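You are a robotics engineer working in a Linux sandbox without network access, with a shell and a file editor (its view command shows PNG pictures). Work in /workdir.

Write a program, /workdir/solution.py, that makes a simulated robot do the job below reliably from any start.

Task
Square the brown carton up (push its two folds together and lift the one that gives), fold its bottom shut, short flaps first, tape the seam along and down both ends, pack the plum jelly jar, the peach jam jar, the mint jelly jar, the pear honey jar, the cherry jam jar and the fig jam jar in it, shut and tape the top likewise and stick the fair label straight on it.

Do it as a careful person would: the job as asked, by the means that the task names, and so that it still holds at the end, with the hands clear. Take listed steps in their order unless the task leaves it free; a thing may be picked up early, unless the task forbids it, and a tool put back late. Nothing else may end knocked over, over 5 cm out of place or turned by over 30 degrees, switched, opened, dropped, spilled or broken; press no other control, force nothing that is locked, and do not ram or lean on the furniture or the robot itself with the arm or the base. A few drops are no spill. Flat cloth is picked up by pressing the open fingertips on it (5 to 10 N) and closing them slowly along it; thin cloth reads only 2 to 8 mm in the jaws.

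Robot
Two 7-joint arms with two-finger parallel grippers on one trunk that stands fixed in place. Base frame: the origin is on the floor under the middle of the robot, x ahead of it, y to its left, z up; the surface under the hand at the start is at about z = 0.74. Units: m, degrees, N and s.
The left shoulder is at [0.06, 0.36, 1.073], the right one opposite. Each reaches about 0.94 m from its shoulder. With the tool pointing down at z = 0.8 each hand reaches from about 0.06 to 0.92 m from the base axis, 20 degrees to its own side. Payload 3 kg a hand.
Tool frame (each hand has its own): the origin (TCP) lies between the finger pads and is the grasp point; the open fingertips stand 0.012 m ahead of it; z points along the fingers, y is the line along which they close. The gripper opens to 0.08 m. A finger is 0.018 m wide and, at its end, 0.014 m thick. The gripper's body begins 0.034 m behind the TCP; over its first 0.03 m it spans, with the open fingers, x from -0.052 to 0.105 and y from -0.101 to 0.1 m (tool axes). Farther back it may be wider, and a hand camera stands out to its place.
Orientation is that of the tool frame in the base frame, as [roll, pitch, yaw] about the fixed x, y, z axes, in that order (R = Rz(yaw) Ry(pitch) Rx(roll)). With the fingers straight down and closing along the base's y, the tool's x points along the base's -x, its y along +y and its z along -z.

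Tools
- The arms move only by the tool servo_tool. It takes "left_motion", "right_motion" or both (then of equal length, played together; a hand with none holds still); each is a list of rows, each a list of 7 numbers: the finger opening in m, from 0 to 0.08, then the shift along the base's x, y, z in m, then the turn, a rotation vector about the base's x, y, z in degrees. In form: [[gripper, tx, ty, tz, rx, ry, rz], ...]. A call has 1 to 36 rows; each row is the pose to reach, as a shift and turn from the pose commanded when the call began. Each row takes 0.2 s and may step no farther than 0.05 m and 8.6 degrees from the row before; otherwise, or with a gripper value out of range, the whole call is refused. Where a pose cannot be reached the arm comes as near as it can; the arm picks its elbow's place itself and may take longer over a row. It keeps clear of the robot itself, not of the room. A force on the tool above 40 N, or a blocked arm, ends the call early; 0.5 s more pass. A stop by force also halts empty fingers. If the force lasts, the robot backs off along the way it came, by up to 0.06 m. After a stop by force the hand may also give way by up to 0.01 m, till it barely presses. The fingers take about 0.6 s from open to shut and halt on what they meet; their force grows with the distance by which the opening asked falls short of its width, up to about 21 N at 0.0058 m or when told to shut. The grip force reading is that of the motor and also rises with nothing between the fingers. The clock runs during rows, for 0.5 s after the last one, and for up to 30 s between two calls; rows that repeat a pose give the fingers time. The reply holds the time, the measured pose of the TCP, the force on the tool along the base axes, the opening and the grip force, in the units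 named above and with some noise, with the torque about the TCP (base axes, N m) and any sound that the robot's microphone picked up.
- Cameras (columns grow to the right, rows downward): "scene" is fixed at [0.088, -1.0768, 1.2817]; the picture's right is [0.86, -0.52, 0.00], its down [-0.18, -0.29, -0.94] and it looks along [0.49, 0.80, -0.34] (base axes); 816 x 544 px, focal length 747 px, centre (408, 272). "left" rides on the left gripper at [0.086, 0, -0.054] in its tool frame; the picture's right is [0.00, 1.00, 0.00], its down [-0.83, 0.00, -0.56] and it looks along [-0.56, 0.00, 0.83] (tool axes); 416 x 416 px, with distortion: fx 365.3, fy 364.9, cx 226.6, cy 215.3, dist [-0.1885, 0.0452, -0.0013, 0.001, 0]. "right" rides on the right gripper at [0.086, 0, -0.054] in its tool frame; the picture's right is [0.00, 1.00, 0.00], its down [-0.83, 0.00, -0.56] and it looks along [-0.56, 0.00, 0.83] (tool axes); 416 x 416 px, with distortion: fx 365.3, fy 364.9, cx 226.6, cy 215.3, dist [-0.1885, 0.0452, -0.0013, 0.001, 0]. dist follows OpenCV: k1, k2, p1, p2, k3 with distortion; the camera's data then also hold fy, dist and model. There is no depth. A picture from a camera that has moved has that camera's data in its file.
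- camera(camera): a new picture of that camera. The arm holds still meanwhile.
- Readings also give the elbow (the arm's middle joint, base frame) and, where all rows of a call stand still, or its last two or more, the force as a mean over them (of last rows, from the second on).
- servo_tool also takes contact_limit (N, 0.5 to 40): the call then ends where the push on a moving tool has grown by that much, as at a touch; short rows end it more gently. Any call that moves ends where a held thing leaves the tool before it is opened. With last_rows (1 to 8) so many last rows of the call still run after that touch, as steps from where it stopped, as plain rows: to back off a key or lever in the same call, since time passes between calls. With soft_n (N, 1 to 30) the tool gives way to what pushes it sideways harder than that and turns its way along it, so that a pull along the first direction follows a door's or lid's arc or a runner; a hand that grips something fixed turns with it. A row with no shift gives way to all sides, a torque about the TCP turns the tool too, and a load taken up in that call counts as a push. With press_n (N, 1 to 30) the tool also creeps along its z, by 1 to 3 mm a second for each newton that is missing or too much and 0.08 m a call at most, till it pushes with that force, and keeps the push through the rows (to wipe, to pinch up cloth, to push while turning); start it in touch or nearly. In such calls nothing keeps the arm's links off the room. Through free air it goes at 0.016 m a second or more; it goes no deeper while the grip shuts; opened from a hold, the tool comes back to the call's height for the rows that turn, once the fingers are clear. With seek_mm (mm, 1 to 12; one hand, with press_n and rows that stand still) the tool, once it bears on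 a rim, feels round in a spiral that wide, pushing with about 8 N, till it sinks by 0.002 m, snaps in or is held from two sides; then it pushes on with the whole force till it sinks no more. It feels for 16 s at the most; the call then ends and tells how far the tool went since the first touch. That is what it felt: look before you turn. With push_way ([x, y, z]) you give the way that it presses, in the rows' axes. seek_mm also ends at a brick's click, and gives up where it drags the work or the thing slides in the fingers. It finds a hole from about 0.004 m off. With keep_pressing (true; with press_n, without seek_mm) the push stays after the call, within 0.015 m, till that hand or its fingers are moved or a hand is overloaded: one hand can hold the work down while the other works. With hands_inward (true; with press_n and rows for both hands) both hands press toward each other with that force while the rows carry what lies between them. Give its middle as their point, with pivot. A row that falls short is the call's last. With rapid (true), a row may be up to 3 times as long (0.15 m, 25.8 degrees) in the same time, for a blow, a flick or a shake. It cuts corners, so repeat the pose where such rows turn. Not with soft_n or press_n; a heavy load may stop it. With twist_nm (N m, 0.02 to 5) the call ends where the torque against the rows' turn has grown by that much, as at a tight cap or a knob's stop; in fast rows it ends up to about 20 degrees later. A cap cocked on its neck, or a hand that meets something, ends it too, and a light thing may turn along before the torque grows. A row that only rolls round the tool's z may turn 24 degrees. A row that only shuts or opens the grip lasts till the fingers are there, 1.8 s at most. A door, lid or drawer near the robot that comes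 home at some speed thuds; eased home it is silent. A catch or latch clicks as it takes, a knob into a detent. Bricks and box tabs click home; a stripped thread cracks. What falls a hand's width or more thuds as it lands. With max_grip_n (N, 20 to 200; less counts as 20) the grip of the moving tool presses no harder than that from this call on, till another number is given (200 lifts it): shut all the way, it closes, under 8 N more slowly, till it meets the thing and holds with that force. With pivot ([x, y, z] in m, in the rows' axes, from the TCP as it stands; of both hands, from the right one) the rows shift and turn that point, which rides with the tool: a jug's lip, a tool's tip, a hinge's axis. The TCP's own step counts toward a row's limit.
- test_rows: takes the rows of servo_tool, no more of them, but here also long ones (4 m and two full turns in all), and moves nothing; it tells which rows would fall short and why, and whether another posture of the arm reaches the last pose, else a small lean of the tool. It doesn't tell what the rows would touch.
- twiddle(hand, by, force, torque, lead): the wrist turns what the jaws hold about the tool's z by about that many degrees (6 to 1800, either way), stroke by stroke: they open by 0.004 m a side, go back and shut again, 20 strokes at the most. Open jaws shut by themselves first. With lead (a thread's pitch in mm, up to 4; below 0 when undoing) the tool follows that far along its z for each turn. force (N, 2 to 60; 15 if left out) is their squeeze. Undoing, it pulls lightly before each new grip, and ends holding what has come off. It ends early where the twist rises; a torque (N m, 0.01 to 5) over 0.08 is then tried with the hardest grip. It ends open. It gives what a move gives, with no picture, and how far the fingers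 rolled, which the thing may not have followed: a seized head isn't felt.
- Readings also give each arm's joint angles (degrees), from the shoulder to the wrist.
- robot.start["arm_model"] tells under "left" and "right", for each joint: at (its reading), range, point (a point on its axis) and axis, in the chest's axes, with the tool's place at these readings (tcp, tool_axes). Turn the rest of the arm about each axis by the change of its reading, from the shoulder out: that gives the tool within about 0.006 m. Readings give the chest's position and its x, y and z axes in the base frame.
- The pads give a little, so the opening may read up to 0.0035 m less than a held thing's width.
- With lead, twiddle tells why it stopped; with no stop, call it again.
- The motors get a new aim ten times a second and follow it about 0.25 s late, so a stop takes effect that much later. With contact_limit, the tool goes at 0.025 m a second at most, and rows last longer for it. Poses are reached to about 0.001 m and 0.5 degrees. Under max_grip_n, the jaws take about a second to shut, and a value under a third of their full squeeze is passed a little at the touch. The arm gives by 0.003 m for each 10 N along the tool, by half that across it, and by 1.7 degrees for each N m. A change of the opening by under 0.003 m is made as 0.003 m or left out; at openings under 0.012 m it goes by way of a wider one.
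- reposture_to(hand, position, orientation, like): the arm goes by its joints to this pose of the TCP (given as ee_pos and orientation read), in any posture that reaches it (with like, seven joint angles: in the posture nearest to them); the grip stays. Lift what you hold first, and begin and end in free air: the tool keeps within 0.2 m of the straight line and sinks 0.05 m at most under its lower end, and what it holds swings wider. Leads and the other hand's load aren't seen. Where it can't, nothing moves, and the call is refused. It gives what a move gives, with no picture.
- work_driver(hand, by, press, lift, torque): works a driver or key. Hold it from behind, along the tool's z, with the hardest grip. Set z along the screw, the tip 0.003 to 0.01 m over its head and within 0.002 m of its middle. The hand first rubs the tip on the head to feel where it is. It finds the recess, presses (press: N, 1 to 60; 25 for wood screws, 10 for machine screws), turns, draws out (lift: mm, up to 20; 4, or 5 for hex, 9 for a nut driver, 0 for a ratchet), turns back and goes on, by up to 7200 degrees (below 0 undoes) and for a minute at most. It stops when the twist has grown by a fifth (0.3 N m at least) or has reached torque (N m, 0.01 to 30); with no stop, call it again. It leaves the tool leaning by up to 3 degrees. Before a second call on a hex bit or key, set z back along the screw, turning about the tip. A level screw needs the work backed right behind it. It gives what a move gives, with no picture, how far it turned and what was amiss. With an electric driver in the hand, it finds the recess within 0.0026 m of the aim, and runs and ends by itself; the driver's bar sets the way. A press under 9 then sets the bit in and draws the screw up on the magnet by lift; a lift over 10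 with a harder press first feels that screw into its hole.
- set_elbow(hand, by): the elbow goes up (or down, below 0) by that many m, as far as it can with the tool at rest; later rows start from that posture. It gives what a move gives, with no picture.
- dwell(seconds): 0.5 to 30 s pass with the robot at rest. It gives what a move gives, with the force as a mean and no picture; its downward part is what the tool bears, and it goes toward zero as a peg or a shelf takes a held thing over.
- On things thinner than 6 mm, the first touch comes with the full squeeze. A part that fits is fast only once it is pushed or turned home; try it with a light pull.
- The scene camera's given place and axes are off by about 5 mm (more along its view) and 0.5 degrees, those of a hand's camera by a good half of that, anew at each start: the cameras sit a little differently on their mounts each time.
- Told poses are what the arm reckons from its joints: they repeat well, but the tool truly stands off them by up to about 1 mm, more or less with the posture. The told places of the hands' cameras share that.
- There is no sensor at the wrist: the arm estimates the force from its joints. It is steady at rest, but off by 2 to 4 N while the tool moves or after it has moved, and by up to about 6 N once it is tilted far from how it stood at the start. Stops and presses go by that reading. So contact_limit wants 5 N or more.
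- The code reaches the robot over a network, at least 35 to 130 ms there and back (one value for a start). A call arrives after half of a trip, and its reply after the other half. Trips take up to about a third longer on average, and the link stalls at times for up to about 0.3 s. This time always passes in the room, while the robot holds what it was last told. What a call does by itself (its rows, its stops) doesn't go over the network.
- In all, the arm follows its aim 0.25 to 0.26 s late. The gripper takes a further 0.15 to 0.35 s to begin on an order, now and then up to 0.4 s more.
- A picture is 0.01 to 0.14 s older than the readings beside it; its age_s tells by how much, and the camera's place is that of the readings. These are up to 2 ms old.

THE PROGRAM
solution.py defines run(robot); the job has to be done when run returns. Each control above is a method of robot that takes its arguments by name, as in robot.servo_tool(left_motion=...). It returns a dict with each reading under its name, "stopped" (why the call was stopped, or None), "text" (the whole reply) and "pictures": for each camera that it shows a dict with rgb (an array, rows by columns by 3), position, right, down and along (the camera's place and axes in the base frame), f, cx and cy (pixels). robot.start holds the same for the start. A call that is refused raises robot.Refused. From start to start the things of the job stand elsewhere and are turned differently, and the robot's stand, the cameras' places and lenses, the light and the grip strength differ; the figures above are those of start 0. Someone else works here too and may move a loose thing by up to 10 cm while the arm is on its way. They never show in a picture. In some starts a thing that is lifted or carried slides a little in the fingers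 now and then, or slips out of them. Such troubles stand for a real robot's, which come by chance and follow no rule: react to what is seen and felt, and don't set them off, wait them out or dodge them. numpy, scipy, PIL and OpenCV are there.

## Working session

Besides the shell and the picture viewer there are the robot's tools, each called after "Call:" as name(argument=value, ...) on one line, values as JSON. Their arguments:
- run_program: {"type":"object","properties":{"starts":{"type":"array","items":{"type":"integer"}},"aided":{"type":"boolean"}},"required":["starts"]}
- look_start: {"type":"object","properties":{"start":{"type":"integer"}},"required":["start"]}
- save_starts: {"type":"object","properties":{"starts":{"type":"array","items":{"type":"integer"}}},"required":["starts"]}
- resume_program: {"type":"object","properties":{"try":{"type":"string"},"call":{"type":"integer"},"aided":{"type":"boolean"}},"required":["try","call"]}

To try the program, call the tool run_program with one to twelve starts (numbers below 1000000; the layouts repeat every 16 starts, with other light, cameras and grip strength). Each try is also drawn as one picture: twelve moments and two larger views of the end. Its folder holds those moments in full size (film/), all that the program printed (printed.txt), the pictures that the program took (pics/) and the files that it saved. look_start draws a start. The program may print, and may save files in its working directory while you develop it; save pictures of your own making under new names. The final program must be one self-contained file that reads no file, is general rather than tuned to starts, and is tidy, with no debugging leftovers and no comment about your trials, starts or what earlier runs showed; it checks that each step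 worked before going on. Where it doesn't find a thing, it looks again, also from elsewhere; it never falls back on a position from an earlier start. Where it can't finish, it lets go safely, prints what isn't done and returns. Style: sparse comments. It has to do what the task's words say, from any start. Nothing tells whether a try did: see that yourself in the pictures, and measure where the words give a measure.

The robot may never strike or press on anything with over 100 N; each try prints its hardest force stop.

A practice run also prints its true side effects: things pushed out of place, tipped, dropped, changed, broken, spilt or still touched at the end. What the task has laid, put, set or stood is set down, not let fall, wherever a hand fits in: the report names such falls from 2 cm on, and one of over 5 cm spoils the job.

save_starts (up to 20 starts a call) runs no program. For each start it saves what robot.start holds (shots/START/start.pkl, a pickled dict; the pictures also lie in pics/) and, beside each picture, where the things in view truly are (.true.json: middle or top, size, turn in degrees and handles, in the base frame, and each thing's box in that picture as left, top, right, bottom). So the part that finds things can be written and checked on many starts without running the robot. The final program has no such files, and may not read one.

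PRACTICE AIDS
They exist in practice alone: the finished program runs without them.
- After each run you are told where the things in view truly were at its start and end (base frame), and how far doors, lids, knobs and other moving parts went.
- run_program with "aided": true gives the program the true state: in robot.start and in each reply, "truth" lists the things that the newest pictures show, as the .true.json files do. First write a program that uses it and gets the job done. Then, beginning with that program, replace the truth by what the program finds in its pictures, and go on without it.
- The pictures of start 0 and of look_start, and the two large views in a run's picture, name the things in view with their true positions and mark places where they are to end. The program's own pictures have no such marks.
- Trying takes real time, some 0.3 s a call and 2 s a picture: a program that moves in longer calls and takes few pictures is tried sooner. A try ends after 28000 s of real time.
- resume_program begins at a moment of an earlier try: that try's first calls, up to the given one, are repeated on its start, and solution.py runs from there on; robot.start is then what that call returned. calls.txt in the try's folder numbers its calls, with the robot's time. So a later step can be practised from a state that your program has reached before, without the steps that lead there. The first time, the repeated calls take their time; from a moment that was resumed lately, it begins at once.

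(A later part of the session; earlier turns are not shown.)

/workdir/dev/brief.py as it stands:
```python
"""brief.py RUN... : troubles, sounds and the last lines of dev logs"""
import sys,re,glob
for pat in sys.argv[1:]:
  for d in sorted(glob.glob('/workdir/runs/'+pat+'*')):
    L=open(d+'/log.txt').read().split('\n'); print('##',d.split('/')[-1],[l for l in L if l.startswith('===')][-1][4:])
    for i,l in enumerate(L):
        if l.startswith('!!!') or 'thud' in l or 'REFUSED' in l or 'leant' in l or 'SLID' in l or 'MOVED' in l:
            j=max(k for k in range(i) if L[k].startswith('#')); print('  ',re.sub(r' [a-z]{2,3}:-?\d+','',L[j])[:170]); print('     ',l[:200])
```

Call:
run_program(starts=[80,81,82,83,84,85,86,87,88,89,101,97], aided=true)

```text
start 80: the program ran to its end; ended at 886 s after 488 calls; force stops 0; side effects: none; picture: runs/068_start80/film.png
truly, at the start (base frame, m): brown carton middle [0.719, 0.002, 0.742], turned -93.0 degrees; plum jelly jar middle [0.672, 0.185, 0.772], turned -42.0 degrees; brown carton inside top [0.679, 0.004, 0.816], turned -93.0 degrees; peach jam jar middle [0.769, 0.168, 0.772], turned -33.0 degrees; mint jelly jar middle [0.875, 0.124, 0.772], turned -79.0 degrees; pear honey jar middle [0.666, -0.368, 0.772], turned -82.0 degrees; cherry jam jar middle [0.765, -0.308, 0.772], turned -82.0 degrees; fig jam jar middle [0.758, -0.384, 0.772], turned -98.0 degrees; fair label middle [0.89, 0.277, 0.815], turned -66.0 degrees; brown carton right bottom flap middle [0.632, -0.172, 0.744], turned to -0.0 degrees (shut 90.0, open 0.0); brown carton back bottom flap middle [0.63, -0.139, 0.751], turned to 0.0 degrees (shut 90.0, open 0.0); brown carton left bottom flap middle [0.642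, 0.038, 0.748], turned to 0.0 degrees (shut 90.0, open 0.0); brown carton left wall middle [0.72, 0.035, 0.748], turned to 2.0 degrees (shut 90.0, open 0.0); brown carton front bottom flap middle [0.636, 0.006, 0.742], turned to 0.0 degrees (shut 90.0, open 0.0); brown carton back wall middle [0.712, -0.143, 0.751], turned to 178.0 degrees (shut 90.0, open 0.0); brown carton left top flap middle [0.799, 0.031, 0.748], turned to 0.0 degrees (shut 90.0, open 0.0)
truly, at the end (base frame, m): brown carton middle [0.665, -0.173, 0.787], turned 172.0 degrees; fair label middle [0.678, -0.066, 0.835], turned -99.0 degrees; red tape gun middle [0.731, -0.518, 0.769], turned -8.0 degrees; brown carton front top flap middle [0.671, -0.137, 0.833], turned to 90.2 degrees (shut 90.0, open 0.0)
truly, parts that move: brown carton right bottom flap turns from 90 (shut) to 0 (open) degrees: -0 at the start, -0 to 154.7 on the way, 89.7 at the end; brown carton back bottom flap turns from 90 (shut) to 0 (open) degrees: 0 at the start, -5.2 to 90.5 on the way, 90 at the end; brown carton left bottom flap turns from 90 (shut) to 0 (open) degrees: 0 at the start, 0 to 154.8 on the way, 89.7 at the end; brown carton left wall turns from 90 (shut) to 0 (open) degrees: 2 at the start, 2 to 91.7 on the way, 87.5 at the end; brown carton front bottom flap turns from 90 (shut) to 0 (open) degrees: 0 at the start, -1.5 to 90.4 on the way, 90.1 at the end; brown carton back wall turns from 90 (shut) to 0 (open) degrees: 178 at the start, 45.1 to 178 on the way, 92.5 at the end; brown carton left top flap turns from 90 (shut) to 0 (open) degrees: 0 at the start, -104.2 to 97.3 on the way, 89.9 at the end; brown carton back top flap turns from 90 (shut) to 0 (open) degrees: 0 at the start,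 -116.1 to 90.3 on the way, 90.2 at the end
trouble 0: a jar isn't where it was

start 81: the program ran to its end; ended at 916 s after 493 calls; force stops 0; side effects: none; picture: runs/068_start81/film.png
truly, at the start (base frame, m): brown carton middle [0.713, -0.047, 0.742], turned -100.0 degrees; plum jelly jar middle [0.63, 0.163, 0.772], turned -56.0 degrees; brown carton inside top [0.674, -0.041, 0.816], turned -100.0 degrees; peach jam jar middle [0.731, 0.166, 0.772], turned -32.0 degrees; mint jelly jar middle [0.911, 0.106, 0.772], turned -48.0 degrees; pear honey jar middle [0.666, -0.329, 0.772], turned -147.0 degrees; cherry jam jar middle [0.75, -0.342, 0.772], turned -90.0 degrees; fig jam jar middle [0.853, -0.341, 0.772], turned -105.0 degrees; fair label middle [0.645, 0.315, 0.815], turned -107.0 degrees; label feeder middle [0.677, 0.305, 0.777], turned -107.0 degrees; brown carton left bottom flap middle [0.641, -0.002, 0.748], turned to 0.0 degrees (shut 90.0, open 0.0); brown carton back bottom flap middle [0.607, -0.176, 0.751], turned to 0.0 degrees (shut 90.0, open 0.0); brown carton right bottom flap middle [0.605, -0.209, 0.744], turned to -0.0 degrees (shut 90.0, open 0.0); brown carton front bottom flap middle [0.631, -0.033, 0.742], turned to 0.0 degrees (shut 90.0, open 0.0); brown carton left wall middle [0.718, -0.015, 0.748], turned to 2.0 degrees (shut 90.0, open 0.0); brown carton back wall middle [0.688, -0.19, 0.751], turned to 178.0 degrees (shut 90.0, open 0.0)
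truly, at the end (base frame, m): brown carton middle [0.673, -0.174, 0.787], turned 172.0 degrees; fair label middle [0.686, -0.066, 0.835], turned -98.0 degrees; label feeder middle [0.677, 0.305, 0.777], turned -107.0 degrees; brown carton front top flap middle [0.678, -0.137, 0.833], turned to 90.2 degrees (shut 90.0, open 0.0); red tape gun middle [0.833, -0.501, 0.769], turned -15.0 degrees
truly, parts that move: brown carton left bottom flap turns from 90 (shut) to 0 (open) degrees: 0 at the start, 0 to 155.3 on the way, 89.7 at the end; brown carton back bottom flap turns from 90 (shut) to 0 (open) degrees: 0 at the start, -5.5 to 90.4 on the way, 90 at the end; brown carton right bottom flap turns from 90 (shut) to 0 (open) degrees: -0 at the start, -0 to 154.9 on the way, 89.7 at the end; brown carton front bottom flap turns from 90 (shut) to 0 (open) degrees: 0 at the start, -1.5 to 90.3 on the way, 90.1 at the end; brown carton left wall turns from 90 (shut) to 0 (open) degrees: 2 at the start, 2 to 91.9 on the way, 87.3 at the end; brown carton back wall turns from 90 (shut) to 0 (open) degrees: 178 at the start, 45 to 178 on the way, 92.7 at the end; brown carton right wall turns from 90 (shut) to 0 (open) degrees: 2 at the start, 2 to 135 on the way, 87.3 at the end; brown carton left top flap turns from 90 (shut) to 0 (open) degrees: 0 at the start, -106.5 to 96.4 on the way, 89.9 at the end
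trouble 0: the fingers missed a jar

start 82: the program ran to its end; ended at 925 s after 515 calls; force stops 0; side effects: none; picture: runs/068_start82/film.png
truly, at the start (base frame, m): brown carton middle [0.685, -0.031, 0.742], turned -81.0 degrees; plum jelly jar middle [0.648, 0.153, 0.772], turned -34.0 degrees; brown carton inside top [0.646, -0.037, 0.816], turned -81.0 degrees; peach jam jar middle [0.764, 0.15, 0.772], turned -50.0 degrees; mint jelly jar middle [0.853, 0.153, 0.772], turned -96.0 degrees; pear honey jar middle [0.644, -0.349, 0.772], turned -134.0 degrees; cherry jam jar middle [0.747, -0.308, 0.772], turned -104.0 degrees; fig jam jar middle [0.859, -0.341, 0.772], turned -105.0 degrees; fair label middle [0.7, 0.273, 0.815], turned -69.0 degrees; brown carton back bottom flap middle [0.626, -0.187, 0.751], turned to 0.0 degrees (shut 90.0, open 0.0); brown carton right bottom flap middle [0.635, -0.218, 0.744], turned to -0.0 degrees (shut 90.0, open 0.0); label feeder middle [0.73, 0.285, 0.777], turned -69.0 degrees; brown carton left bottom flap middle [0.603, -0.011, 0.748], turned to 0.0 degrees (shut 90.0, open 0.0); brown carton back wall middle [0.708, -0.174, 0.751], turned to 178.0 degrees (shut 90.0, open 0.0); brown carton right wall middle [0.713, -0.206, 0.744], turned to 2.0 degrees (shut 90.0, open 0.0); brown carton left wall middle [0.68, 0.002, 0.748], turned to 2.0 degrees (shut 90.0, open 0.0)
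truly, at the end (base frame, m): brown carton middle [0.68, -0.176, 0.787], turned 171.0 degrees; fair label middle [0.694, -0.069, 0.835], turned -99.0 degrees; label feeder middle [0.73, 0.285, 0.777], turned -69.0 degrees; brown carton front top flap middle [0.686, -0.14, 0.833], turned to 90.2 degrees (shut 90.0, open 0.0); red tape gun middle [0.821, -0.487, 0.769], turned 3.0 degrees
truly, parts that move: brown carton back bottom flap turns from 90 (shut) to 0 (open) degrees: 0 at the start, -5.1 to 90.5 on the way, 90 at the end; brown carton right bottom flap turns from 90 (shut) to 0 (open) degrees: -0 at the start, -0.1 to 156.1 on the way, 89.7 at the end; brown carton left bottom flap turns from 90 (shut) to 0 (open) degrees: 0 at the start, 0 to 154 on the way, 89.7 at the end; brown carton back wall turns from 90 (shut) to 0 (open) degrees: 178 at the start, 45 to 178 on the way, 92.6 at the end; brown carton right wall turns from 90 (shut) to 0 (open) degrees: 2 at the start, 2 to 135 on the way, 87.4 at the end; brown carton left wall turns from 90 (shut) to 0 (open) degrees: 2 at the start, 2 to 91.9 on the way, 87.4 at the end; brown carton front bottom flap turns from 90 (shut) to 0 (open) degrees: 0 at the start, -1.5 to 90.4 on the way, 90.1 at the end; brown carton left top flap turns from 90 (shut) to 0 (open) degrees: 0 at the start, -110 to 96.4 on the way, 89.9 at the end
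trouble 0: stopped in row 3 (left hand): the held thing left the tool; the commanded pose is now the measured o
trouble 0: a jar isn't where it was

start 83: the program ran to its end; ended at 907 s after 491 calls; force stops 0; side effects: none; picture: runs/068_start83/film.png
truly, at the start (base frame, m): brown carton middle [0.739, -0.021, 0.742], turned -103.0 degrees; plum jelly jar middle [0.649, 0.18, 0.772], turned -40.0 degrees; brown carton inside top [0.701, -0.012, 0.816], turned -103.0 degrees; peach jam jar middle [0.764, 0.143, 0.772], turned -53.0 degrees; mint jelly jar middle [0.873, 0.166, 0.772], turned -63.0 degrees; pear honey jar middle [0.631, -0.362, 0.772], turned -118.0 degrees; cherry jam jar middle [0.754, -0.315, 0.772], turned -97.0 degrees; fig jam jar middle [0.876, -0.304, 0.772], turned -99.0 degrees; fair label middle [0.773, 0.3, 0.815], turned -62.0 degrees; label feeder middle [0.802, 0.315, 0.777], turned -62.0 degrees; brown carton right bottom flap middle [0.622, -0.176, 0.744], turned to -0.0 degrees (shut 90.0, open 0.0); brown carton left bottom flap middle [0.67, 0.028, 0.748], turned to 0.0 degrees (shut 90.0, open 0.0); brown carton back bottom flap middle [0.626, -0.143, 0.751], turned to 0.0 degrees (shut 90.0, open 0.0); brown carton front bottom flap middle [0.659, -0.002, 0.742], turned to 0.0 degrees (shut 90.0, open 0.0); brown carton left wall middle [0.747, 0.01, 0.748], turned to 2.0 degrees (shut 90.0, open 0.0); brown carton back wall middle [0.706, -0.162, 0.751], turned to 178.0 degrees (shut 90.0, open 0.0)
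truly, at the end (base frame, m): brown carton middle [0.667, -0.173, 0.787], turned 172.0 degrees; fair label middle [0.68, -0.065, 0.835], turned -98.0 degrees; label feeder middle [0.802, 0.315, 0.777], turned -62.0 degrees; brown carton front top flap middle [0.672, -0.136, 0.833], turned to 90.2 degrees (shut 90.0, open 0.0); red tape gun middle [0.823, -0.506, 0.769], turned -9.0 degrees
truly, parts that move: brown carton right bottom flap turns from 90 (shut) to 0 (open) degrees: -0 at the start, -0.3 to 155.5 on the way, 89.7 at the end; brown carton left bottom flap turns from 90 (shut) to 0 (open) degrees: 0 at the start, 0 to 153.1 on the way, 89.7 at the end; brown carton back bottom flap turns from 90 (shut) to 0 (open) degrees: 0 at the start, -5.7 to 90.4 on the way, 90 at the end; brown carton front bottom flap turns from 90 (shut) to 0 (open) degrees: 0 at the start, -1.5 to 90.4 on the way, 90.1 at the end; brown carton left wall turns from 90 (shut) to 0 (open) degrees: 2 at the start, 2 to 91.8 on the way, 87.4 at the end; brown carton back wall turns from 90 (shut) to 0 (open) degrees: 178 at the start, 45 to 178 on the way, 92.6 at the end; brown carton left top flap turns from 90 (shut) to 0 (open) degrees: 0 at the start, -103.1 to 96.8 on the way, 89.9 at the end; brown carton front top flap turns from 90 (shut) to 0 (open) degrees: 0 at the start, -114.8 to 90.3 on the way, 90.2 at the end
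trouble 0: the fingers missed a jar

start 84: the program ran to its end; ended at 854 s after 463 calls; force stops 0; side effects: none; picture: runs/068_start84/film.png
truly, at the start (base frame, m): brown carton middle [0.756, -0.048, 0.742], turned -83.0 degrees; plum jelly jar middle [0.643, 0.13, 0.772], turned -72.0 degrees; brown carton inside top [0.717, -0.053, 0.816], turned -83.0 degrees; peach jam jar middle [0.735, 0.136, 0.772], turned -49.0 degrees; mint jelly jar middle [0.846, 0.131, 0.772], turned -64.0 degrees; pear honey jar middle [0.632, -0.333, 0.772], turned -85.0 degrees; cherry jam jar middle [0.734, -0.339, 0.772], turned -129.0 degrees; fig jam jar middle [0.84, -0.372, 0.772], turned -98.0 degrees; fair label middle [0.774, 0.278, 0.815], turned -71.0 degrees; label feeder middle [0.805, 0.289, 0.777], turned -71.0 degrees; brown carton left bottom flap middle [0.674, -0.025, 0.748], turned to 0.0 degrees (shut 90.0, open 0.0); brown carton back bottom flap middle [0.692, -0.202, 0.751], turned to 0.0 degrees (shut 90.0, open 0.0); brown carton left wall middle [0.752, -0.015, 0.748], turned to 2.0 degrees (shut 90.0, open 0.0); brown carton right bottom flap middle [0.7, -0.234, 0.744], turned to -0.0 degrees (shut 90.0, open 0.0); brown carton left top flap middle [0.83, -0.005, 0.748], turned to 0.0 degrees (shut 90.0, open 0.0); brown carton front bottom flap middle [0.674, -0.058, 0.742], turned to 0.0 degrees (shut 90.0, open 0.0)
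truly, at the end (base frame, m): brown carton middle [0.663, -0.172, 0.787], turned 171.0 degrees; fair label middle [0.677, -0.064, 0.835], turned -98.0 degrees; red tape gun middle [0.759, -0.495, 0.769], turned 1.0 degrees; label feeder middle [0.805, 0.289, 0.777], turned -71.0 degrees; brown carton front top flap middle [0.669, -0.136, 0.833], turned to 90.2 degrees (shut 90.0, open 0.0)
truly, parts that move: brown carton left bottom flap turns from 90 (shut) to 0 (open) degrees: 0 at the start, 0 to 153.6 on the way, 89.7 at the end; brown carton back bottom flap turns from 90 (shut) to 0 (open) degrees: 0 at the start, -5.8 to 90.4 on the way, 90 at the end; brown carton left wall turns from 90 (shut) to 0 (open) degrees: 2 at the start, 2 to 91.9 on the way, 87.4 at the end; brown carton right bottom flap turns from 90 (shut) to 0 (open) degrees: -0 at the start, -0 to 155 on the way, 89.7 at the end; brown carton left top flap turns from 90 (shut) to 0 (open) degrees: 0 at the start, -103.1 to 96 on the way, 89.9 at the end; brown carton front bottom flap turns from 90 (shut) to 0 (open) degrees: 0 at the start, -1.5 to 90.4 on the way, 90.1 at the end; brown carton back wall turns from 90 (shut) to 0 (open) degrees: 178 at the start, 45 to 178 on the way, 92.6 at the end; brown carton right wall turns from 90 (shut) to 0 (open) degrees: 2 at the start, 2 to 135 on the way, 87.4 at the end

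start 85: the program ran to its end; ended at 971 s after 508 calls; force stops 1, the hardest at 40 N; side effects: none; picture: runs/068_start85/film.png
truly, at the start (base frame, m): brown carton middle [0.68, -0.084, 0.742], turned -64.0 degrees; plum jelly jar middle [0.613, 0.165, 0.772], turned -62.0 degrees; brown carton inside top [0.645, -0.101, 0.816], turned -64.0 degrees; peach jam jar middle [0.698, 0.151, 0.772], turned -18.0 degrees; mint jelly jar middle [0.903, 0.121, 0.772], turned -97.0 degrees; pear honey jar middle [0.609, -0.306, 0.772], turned -130.0 degrees; cherry jam jar middle [0.739, -0.365, 0.772], turned -91.0 degrees; fig jam jar middle [0.857, -0.365, 0.772], turned -139.0 degrees; fair label middle [0.878, 0.289, 0.815], turned -111.0 degrees; brown carton back bottom flap middle [0.669, -0.25, 0.751], turned to 0.0 degrees (shut 90.0, open 0.0); brown carton front bottom flap middle [0.606, -0.119, 0.742], turned to 0.0 degrees (shut 90.0, open 0.0); brown carton left top flap middle [0.737, -0.02, 0.748], turned to 0.0 degrees (shut 90.0, open 0.0); brown carton left bottom flap middle [0.595, -0.088, 0.748], turned to 0.0 degrees (shut 90.0, open 0.0); brown carton left wall middle [0.666, -0.054, 0.748], turned to 2.0 degrees (shut 90.0, open 0.0); label feeder middle [0.909, 0.277, 0.777], turned -111.0 degrees; brown carton back wall middle [0.743, -0.214, 0.751], turned to 178.0 degrees (shut 90.0, open 0.0)
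truly, at the end (base frame, m): brown carton middle [0.666, -0.172, 0.787], turned 172.0 degrees; fair label middle [0.678, -0.062, 0.835], turned -98.0 degrees; brown carton front top flap middle [0.671, -0.135, 0.833], turned to 90.2 degrees (shut 90.0, open 0.0); red tape gun middle [0.836, -0.494, 0.769], turned -2.0 degrees
truly, parts that move: brown carton back bottom flap turns from 90 (shut) to 0 (open) degrees: 0 at the start, -6.4 to 90.4 on the way, 90 at the end; brown carton front bottom flap turns from 90 (shut) to 0 (open) degrees: 0 at the start, -1.6 to 90.4 on the way, 90 at the end; brown carton left top flap turns from 90 (shut) to 0 (open) degrees: 0 at the start, -104.4 to 97.1 on the way, 89.9 at the end; brown carton left bottom flap turns from 90 (shut) to 0 (open) degrees: 0 at the start, 0 to 154.3 on the way, 89.7 at the end; brown carton left wall turns from 90 (shut) to 0 (open) degrees: 2 at the start, 2 to 91.9 on the way, 87.3 at the end; brown carton back wall turns from 90 (shut) to 0 (open) degrees: 178 at the start, 45 to 178 on the way, 92.7 at the end; brown carton back top flap turns from 90 (shut) to 0 (open) degrees: 0 at the start, -113.9 to 90.3 on the way, 90.2 at the end; brown carton front top flap turns from 90 (shut) to 0 (open) degrees: 0 at the start, -114.3 to 90.2 on the way, 90.2 at the end
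trouble 0: stopped in row 1 (right hand): the force on the tool changed by as much as was asked; the commanded 
trouble 2: stopped in row 29 (right hand): the force on the tool passed its limit at 40 N (the readings are fro

start 86: the program ran to its end; ended at 931 s after 532 calls; force stops 0; side effects: none; picture: runs/068_start86/film.png
truly, at the start (base frame, m): brown carton middle [0.735, -0.014, 0.742], turned -110.0 degrees; plum jelly jar middle [0.658, 0.165, 0.772], turned -35.0 degrees; brown carton inside top [0.698, -0.001, 0.816], turned -110.0 degrees; peach jam jar middle [0.758, 0.156, 0.772], turned -46.0 degrees; mint jelly jar middle [0.859, 0.127, 0.772], turned -89.0 degrees; pear honey jar middle [0.667, -0.365, 0.772], turned -140.0 degrees; cherry jam jar middle [0.748, -0.32, 0.772], turned -87.0 degrees; fig jam jar middle [0.861, -0.343, 0.772], turned -101.0 degrees; fair label middle [0.795, 0.29, 0.815], turned -72.0 degrees; brown carton right bottom flap middle [0.6, -0.154, 0.744], turned to -0.0 degrees (shut 90.0, open 0.0); brown carton back bottom flap middle [0.608, -0.122, 0.751], turned to 0.0 degrees (shut 90.0, open 0.0); brown carton right wall middle [0.674, -0.181, 0.744], turned to 2.0 degrees (shut 90.0, open 0.0); brown carton back wall middle [0.685, -0.15, 0.751], turned to 178.0 degrees (shut 90.0, open 0.0); brown carton right top flap middle [0.748, -0.208, 0.744], turned to -0.0 degrees (shut 90.0, open 0.0); brown carton back top flap middle [0.763, -0.179, 0.751], turned to 0.0 degrees (shut 90.0, open 0.0); brown carton front bottom flap middle [0.658, 0.014, 0.742], turned to 0.0 degrees (shut 90.0, open 0.0)
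truly, at the end (base frame, m): brown carton middle [0.667, -0.17, 0.787], turned 172.0 degrees; fair label middle [0.68, -0.063, 0.835], turned -98.0 degrees; label feeder middle [0.827, 0.3, 0.777], turned -72.0 degrees; brown carton front top flap middle [0.672, -0.134, 0.833], turned to 90.2 degrees (shut 90.0, open 0.0); red tape gun middle [0.825, -0.511, 0.769], turned -3.0 degrees
truly, parts that move: brown carton right bottom flap turns from 90 (shut) to 0 (open) degrees: -0 at the start, -0 to 154.7 on the way, 89.7 at the end; brown carton back bottom flap turns from 90 (shut) to 0 (open) degrees: 0 at the start, -5.9 to 90.4 on the way, 90 at the end; brown carton right wall turns from 90 (shut) to 0 (open) degrees: 2 at the start, 2 to 134.6 on the way, 87.3 at the end; brown carton back wall turns from 90 (shut) to 0 (open) degrees: 178 at the start, 45.4 to 178 on the way, 92.7 at the end; brown carton right top flap turns from 90 (shut) to 0 (open) degrees: -0 at the start, -111.3 to 95.4 on the way, 89.9 at the end; brown carton back top flap turns from 90 (shut) to 0 (open) degrees: 0 at the start, -114.8 to 90.3 on the way, 90.2 at the end; brown carton front bottom flap turns from 90 (shut) to 0 (open) degrees: 0 at the start, -1.6 to 90.4 on the way, 90.1 at the end; brown carton left bottom flap turns from 90 (shut) to 0 (open) degrees: 0 at the start, 0 to 153.4 on the way, 89.7 at the end
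trouble 0: the fingers missed a jar
trouble 9: stopped in row 4 (right hand): the held thing left the tool; the commanded pose is now the measured

start 87: the program ran to its end; ended at 926 s after 487 calls; force stops 0; side effects: none; picture: runs/068_start87/film.png
truly, at the start (base frame, m): brown carton middle [0.726, -0.035, 0.742], turned -90.0 degrees; plum jelly jar middle [0.649, 0.133, 0.772], turned -65.0 degrees; brown carton inside top [0.686, -0.035, 0.816], turned -90.0 degrees; peach jam jar middle [0.741, 0.134, 0.772], turned -45.0 degrees; mint jelly jar middle [0.841, 0.15, 0.772], turned -67.0 degrees; pear honey jar middle [0.606, -0.353, 0.772], turned -117.0 degrees; cherry jam jar middle [0.748, -0.326, 0.772], turned -94.0 degrees; fig jam jar middle [0.886, -0.322, 0.772], turned -131.0 degrees; fair label middle [0.809, 0.292, 0.815], turned -66.0 degrees; brown carton back bottom flap middle [0.643, -0.18, 0.751], turned to 0.0 degrees (shut 90.0, open 0.0); brown carton right bottom flap middle [0.647, -0.212, 0.744], turned to -0.0 degrees (shut 90.0, open 0.0); brown carton back wall middle [0.726, -0.18, 0.751], turned to 178.0 degrees (shut 90.0, open 0.0); label feeder middle [0.839, 0.305, 0.777], turned -66.0 degrees; brown carton front bottom flap middle [0.643, -0.035, 0.742], turned to 0.0 degrees (shut 90.0, open 0.0); brown carton left bottom flap middle [0.647, -0.002, 0.748], turned to 0.0 degrees (shut 90.0, open 0.0); brown carton back top flap middle [0.808, -0.18, 0.751], turned to 0.0 degrees (shut 90.0, open 0.0)
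truly, at the end (base frame, m): brown carton middle [0.673, -0.175, 0.787], turned 172.0 degrees; fair label middle [0.687, -0.068, 0.835], turned -98.0 degrees; label feeder middle [0.839, 0.305, 0.777], turned -66.0 degrees; brown carton front top flap middle [0.679, -0.138, 0.833], turned to 90.1 degrees (shut 90.0, open 0.0); red tape gun middle [0.842, -0.505, 0.769], turned 16.0 degrees
truly, parts that move: brown carton back bottom flap turns from 90 (shut) to 0 (open) degrees: 0 at the start, -5.9 to 90.4 on the way, 90 at the end; brown carton right bottom flap turns from 90 (shut) to 0 (open) degrees: -0 at the start, -0.2 to 155.6 on the way, 89.7 at the end; brown carton back wall turns from 90 (shut) to 0 (open) degrees: 178 at the start, 45 to 178 on the way, 92.6 at the end; brown carton front bottom flap turns from 90 (shut) to 0 (open) degrees: 0 at the start, -1.5 to 90.4 on the way, 90.1 at the end; brown carton left bottom flap turns from 90 (shut) to 0 (open) degrees: 0 at the start, 0 to 154.2 on the way, 89.7 at the end; brown carton back top flap turns from 90 (shut) to 0 (open) degrees: 0 at the start, -113.5 to 90.3 on the way, 90.2 at the end; brown carton left wall turns from 90 (shut) to 0 (open) degrees: 2 at the start, 2 to 91.9 on the way, 87.4 at the end; brown carton left top flap turns from 90 (shut) to 0 (open) degrees: 0 at the start, -107.1 to 96.2 on the way, 89.9 at the end
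trouble 0: the fingers missed a jar

start 88: the program ran to its end; ended at 898 s after 468 calls; force stops 0; side effects: none; picture: runs/068_start88/film.png
truly, at the start (base frame, m): brown carton middle [0.712, -0.067, 0.742], turned -79.0 degrees; plum jelly jar middle [0.632, 0.163, 0.772], turned -55.0 degrees; brown carton inside top [0.673, -0.075, 0.816], turned -79.0 degrees; peach jam jar middle [0.744, 0.148, 0.772], turned -56.0 degrees; mint jelly jar middle [0.852, 0.136, 0.772], turned -85.0 degrees; pear honey jar middle [0.655, -0.356, 0.772], turned -138.0 degrees; cherry jam jar middle [0.755, -0.353, 0.772], turned -88.0 degrees; fig jam jar middle [0.898, -0.348, 0.772], turned -107.0 degrees; fair label middle [0.762, 0.269, 0.815], turned -70.0 degrees; brown carton back bottom flap middle [0.658, -0.225, 0.751], turned to 0.0 degrees (shut 90.0, open 0.0); brown carton right bottom flap middle [0.668, -0.256, 0.744], turned to -0.0 degrees (shut 90.0, open 0.0); label feeder middle [0.793, 0.28, 0.777], turned -70.0 degrees; brown carton front bottom flap middle [0.631, -0.083, 0.742], turned to 0.0 degrees (shut 90.0, open 0.0); brown carton left bottom flap middle [0.628, -0.05, 0.748], turned to 0.0 degrees (shut 90.0, open 0.0); brown carton back wall middle [0.739, -0.209, 0.751], turned to 178.0 degrees (shut 90.0, open 0.0); brown carton left wall middle [0.705, -0.035, 0.748], turned to 2.0 degrees (shut 90.0, open 0.0)
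truly, at the end (base frame, m): brown carton middle [0.664, -0.172, 0.787], turned 171.0 degrees; fair label middle [0.677, -0.067, 0.835], turned -100.0 degrees; label feeder middle [0.793, 0.28, 0.777], turned -70.0 degrees; red tape gun middle [0.751, -0.523, 0.769], turned -17.0 degrees; brown carton front top flap middle [0.669, -0.136, 0.833], turned to 90.2 degrees (shut 90.0, open 0.0)
truly, parts that move: brown carton back bottom flap turns from 90 (shut) to 0 (open) degrees: 0 at the start, -4.9 to 90.4 on the way, 90 at the end; brown carton right bottom flap turns from 90 (shut) to 0 (open) degrees: -0 at the start, -0 to 155.2 on the way, 89.7 at the end; brown carton front bottom flap turns from 90 (shut) to 0 (open) degrees: 0 at the start, -1.5 to 90.3 on the way, 90 at the end; brown carton left bottom flap turns from 90 (shut) to 0 (open) degrees: 0 at the start, 0 to 155 on the way, 89.7 at the end; brown carton back wall turns from 90 (shut) to 0 (open) degrees: 178 at the start, 45 to 178 on the way, 92.6 at the end; brown carton left wall turns from 90 (shut) to 0 (open) degrees: 2 at the start, 2 to 91.9 on the way, 87.4 at the end; brown carton left top flap turns from 90 (shut) to 0 (open) degrees: 0 at the start, -104.7 to 96.8 on the way, 89.9 at the end; brown carton front top flap turns from 90 (shut) to 0 (open) degrees: 0 at the start, -114.4 to 90.3 on the way, 90.2 at the end

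start 89: the program ran to its end; ended at 417 s after 345 calls; force stops 0; side effects: none; picture: runs/068_start89/film.png
truly, at the start (base frame, m): brown carton middle [0.75, -0.028, 0.742], turned -90.0 degrees; plum jelly jar middle [0.68, 0.143, 0.772], turned -65.0 degrees; brown carton inside top [0.71, -0.028, 0.816], turned -90.0 degrees; peach jam jar middle [0.766, 0.143, 0.772], turned -52.0 degrees; mint jelly jar middle [0.852, 0.143, 0.772], turned -74.0 degrees; pear honey jar middle [0.68, -0.343, 0.772], turned -120.0 degrees; cherry jam jar middle [0.766, -0.343, 0.772], turned -102.0 degrees; fig jam jar middle [0.852, -0.343, 0.772], turned -115.0 degrees; fair label middle [0.778, 0.27, 0.815], turned -90.0 degrees; label feeder middle [0.811, 0.27, 0.777], turned -90.0 degrees; brown carton left bottom flap middle [0.671, 0.005, 0.748], turned to 0.0 degrees (shut 90.0, open 0.0); brown carton left wall middle [0.75, 0.005, 0.748], turned to 2.0 degrees (shut 90.0, open 0.0); brown carton front bottom flap middle [0.667, -0.028, 0.742], turned to 0.0 degrees (shut 90.0, open 0.0); brown carton left top flap middle [0.829, 0.005, 0.748], turned to 0.0 degrees (shut 90.0, open 0.0); brown carton front top flap middle [0.833, -0.028, 0.742], turned to 0.0 degrees (shut 90.0, open 0.0)
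truly, at the end (base frame, m): brown carton middle [0.75, -0.028, 0.742], turned -90.0 degrees; plum jelly jar middle [0.758, 0.52, 0.772], turned -45.0 degrees; brown carton inside top [0.71, -0.028, 0.816], turned -90.0 degrees; peach jam jar middle [0.824, 0.103, 0.768], turned -120.0 degrees; mint jelly jar middle [0.854, 0.145, 0.772], turned -73.0 degrees; pear honey jar middle [0.68, -0.343, 0.772], turned -120.0 degrees; cherry jam jar middle [0.766, -0.343, 0.772], turned -102.0 degrees; fig jam jar middle [0.852, -0.343, 0.772], turned -115.0 degrees; fair label middle [0.778, 0.27, 0.815], turned -90.0 degrees; red tape gun middle [0.768, -0.475, 0.769], turned 0.0 degrees; label feeder middle [0.811, 0.27, 0.777], turned -90.0 degrees; brown carton right bottom flap middle [0.671, -0.205, 0.744], turned to 0.0 degrees (shut 90.0, open 0.0)
truly, parts that move: brown carton left bottom flap turns from 90 (shut) to 0 (open) degrees: 0 at the start, 0 to 0 on the way, 0 at the end; brown carton left wall turns from 90 (shut) to 0 (open) degrees: 2 at the start, 2 to 2 on the way, 2 at the end; brown carton front bottom flap turns from 90 (shut) to 0 (open) degrees: 0 at the start, 0 to 0.1 on the way, 0.1 at the end; brown carton left top flap turns from 90 (shut) to 0 (open) degrees: 0 at the start, 0 to 0.4 on the way, 0.4 at the end; brown carton front top flap turns from 90 (shut) to 0 (open) degrees: 0 at the start, 0 to 0 on the way, 0 at the end; brown carton right bottom flap turns from 90 (shut) to 0 (open) degrees: -0 at the start, -0 to -0 on the way, 0 at the end; brown carton back bottom flap turns from 90 (shut) to 0 (open) degrees: 0 at the start, 0 to 0 on the way, -0 at the end; brown carton back wall turns from 90 (shut) to 0 (open) degrees: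 178 at the start, 178 to 178 on the way, 178 at the end
trouble 0: stopped in row 3 (left hand): the held thing left the tool; the commanded pose is now the measured o
trouble 0: not all jars are in sight
trouble 0: not all jars are in sight
trouble 0: not all jars are in sight
trouble 0: not all jars are in sight
trouble 0: not all jars are in sight
trouble 0: not all jars are in sight
trouble 0: not all jars are in sight
trouble 0: not all jars are in sight
trouble 0: not all jars are in sight
trouble 0: not all jars are in sight
trouble 0: not all jars are in sight

start 101: the program ran to its end; ended at 896 s after 463 calls; force stops 0; side effects: none; picture: runs/068_start101/film.png
truly, at the start (base frame, m): plum jelly jar middle [0.613, 0.165, 0.772], turned -62.0 degrees; brown carton inside top [0.645, -0.101, 0.816], turned -64.0 degrees; peach jam jar middle [0.698, 0.151, 0.772], turned -18.0 degrees; mint jelly jar middle [0.903, 0.121, 0.772], turned -97.0 degrees; pear honey jar middle [0.609, -0.306, 0.772], turned -130.0 degrees; cherry jam jar middle [0.739, -0.365, 0.772], turned -91.0 degrees; fig jam jar middle [0.857, -0.365, 0.772], turned -139.0 degrees; fair label middle [0.878, 0.289, 0.815], turned -111.0 degrees; brown carton back bottom flap middle [0.669, -0.25, 0.751], turned to 0.0 degrees (shut 90.0, open 0.0); label feeder middle [0.909, 0.277, 0.777], turned -111.0 degrees; brown carton right bottom flap middle [0.686, -0.278, 0.744], turned to -0.0 degrees (shut 90.0, open 0.0); brown carton front bottom flap middle [0.606, -0.119, 0.742], turned to 0.0 degrees (shut 90.0, open 0.0); brown carton left bottom flap middle [0.595, -0.088, 0.748], turned to 0.0 degrees (shut 90.0, open 0.0); brown carton left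 top flap middle [0.737, -0.02, 0.748], turned to 0.0 degrees (shut 90.0, open 0.0); brown carton back wall middle [0.743, -0.214, 0.751], turned to 178.0 degrees (shut 90.0, open 0.0); brown carton left wall middle [0.666, -0.054, 0.748], turned to 2.0 degrees (shut 90.0, open 0.0)
truly, at the end (base frame, m): brown carton middle [0.664, -0.169, 0.787], turned 171.0 degrees; fair label middle [0.678, -0.061, 0.835], turned -99.0 degrees; brown carton front top flap middle [0.67, -0.132, 0.833], turned to 90.2 degrees (shut 90.0, open 0.0); red tape gun middle [0.837, -0.49, 0.769], turned -2.0 degrees
truly, parts that move: brown carton back bottom flap turns from 90 (shut) to 0 (open) degrees: 0 at the start, -6.2 to 90.4 on the way, 90 at the end; brown carton right bottom flap turns from 90 (shut) to 0 (open) degrees: -0 at the start, -0 to 154.2 on the way, 89.7 at the end; brown carton front bottom flap turns from 90 (shut) to 0 (open) degrees: 0 at the start, -1.5 to 90.4 on the way, 90.1 at the end; brown carton left bottom flap turns from 90 (shut) to 0 (open) degrees: 0 at the start, 0 to 154.3 on the way, 89.7 at the end; brown carton left top flap turns from 90 (shut) to 0 (open) degrees: 0 at the start, -102.8 to 95.7 on the way, 89.9 at the end; brown carton back wall turns from 90 (shut) to 0 (open) degrees: 178 at the start, 45 to 178 on the way, 92.4 at the end; brown carton left wall turns from 90 (shut) to 0 (open) degrees: 2 at the start, 2 to 91.9 on the way, 87.6 at the end; brown carton back top flap turns from 90 (shut) to 0 (open) degrees: 0 at the start, -113.3 to 90.3 on the way, 90.2 at the end

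start 97: the program ran to its end; ended at 867 s after 466 calls; force stops 0; side effects: none; picture: runs/068_start97/film.png
truly, at the start (base frame, m): brown carton middle [0.713, -0.048, 0.742], turned -100.0 degrees; plum jelly jar middle [0.63, 0.162, 0.772], turned -56.0 degrees; brown carton inside top [0.674, -0.041, 0.816], turned -100.0 degrees; peach jam jar middle [0.731, 0.165, 0.772], turned -32.0 degrees; mint jelly jar middle [0.911, 0.106, 0.772], turned -48.0 degrees; pear honey jar middle [0.666, -0.329, 0.772], turned -147.0 degrees; cherry jam jar middle [0.75, -0.342, 0.772], turned -90.0 degrees; fig jam jar middle [0.853, -0.341, 0.772], turned -105.0 degrees; fair label middle [0.645, 0.315, 0.815], turned -107.0 degrees; label feeder middle [0.677, 0.305, 0.777], turned -107.0 degrees; brown carton right bottom flap middle [0.605, -0.209, 0.744], turned to -0.0 degrees (shut 90.0, open 0.0); brown carton back wall middle [0.688, -0.19, 0.751], turned to 178.0 degrees (shut 90.0, open 0.0); brown carton back bottom flap middle [0.606, -0.176, 0.751], turned to 0.0 degrees (shut 90.0, open 0.0); brown carton back top flap middle [0.769, -0.205, 0.751], turned to 0.0 degrees (shut 90.0, open 0.0); brown carton front bottom flap middle [0.631, -0.034, 0.742], turned to 0.0 degrees (shut 90.0, open 0.0); brown carton left wall middle [0.718, -0.016, 0.748], turned to 2.0 degrees (shut 90.0, open 0.0)
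truly, at the end (base frame, m): brown carton middle [0.665, -0.172, 0.787], turned 172.0 degrees; fair label middle [0.677, -0.065, 0.835], turned -98.0 degrees; label feeder middle [0.677, 0.305, 0.777], turned -107.0 degrees; brown carton front top flap middle [0.671, -0.135, 0.833], turned to 90.2 degrees (shut 90.0, open 0.0); red tape gun middle [0.832, -0.501, 0.769], turned -15.0 degrees
truly, parts that move: brown carton right bottom flap turns from 90 (shut) to 0 (open) degrees: -0 at the start, -0 to 153.5 on the way, 89.7 at the end; brown carton back wall turns from 90 (shut) to 0 (open) degrees: 178 at the start, 45 to 178 on the way, 92.5 at the end; brown carton back bottom flap turns from 90 (shut) to 0 (open) degrees: 0 at the start, -5.2 to 90.4 on the way, 90 at the end; brown carton back top flap turns from 90 (shut) to 0 (open) degrees: 0 at the start, -115.2 to 90.3 on the way, 90.2 at the end; brown carton front bottom flap turns from 90 (shut) to 0 (open) degrees: 0 at the start, -1.5 to 90.4 on the way, 90.1 at the end; brown carton left wall turns from 90 (shut) to 0 (open) degrees: 2 at the start, 2 to 91.9 on the way, 87.5 at the end; brown carton left bottom flap turns from 90 (shut) to 0 (open) degrees: 0 at the start, 0 to 155.3 on the way, 89.7 at the end; brown carton right wall turns from 90 (shut) to 0 (open) degrees: 2 at the start, 2 to 135 on the way, 87.5 at the end
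```

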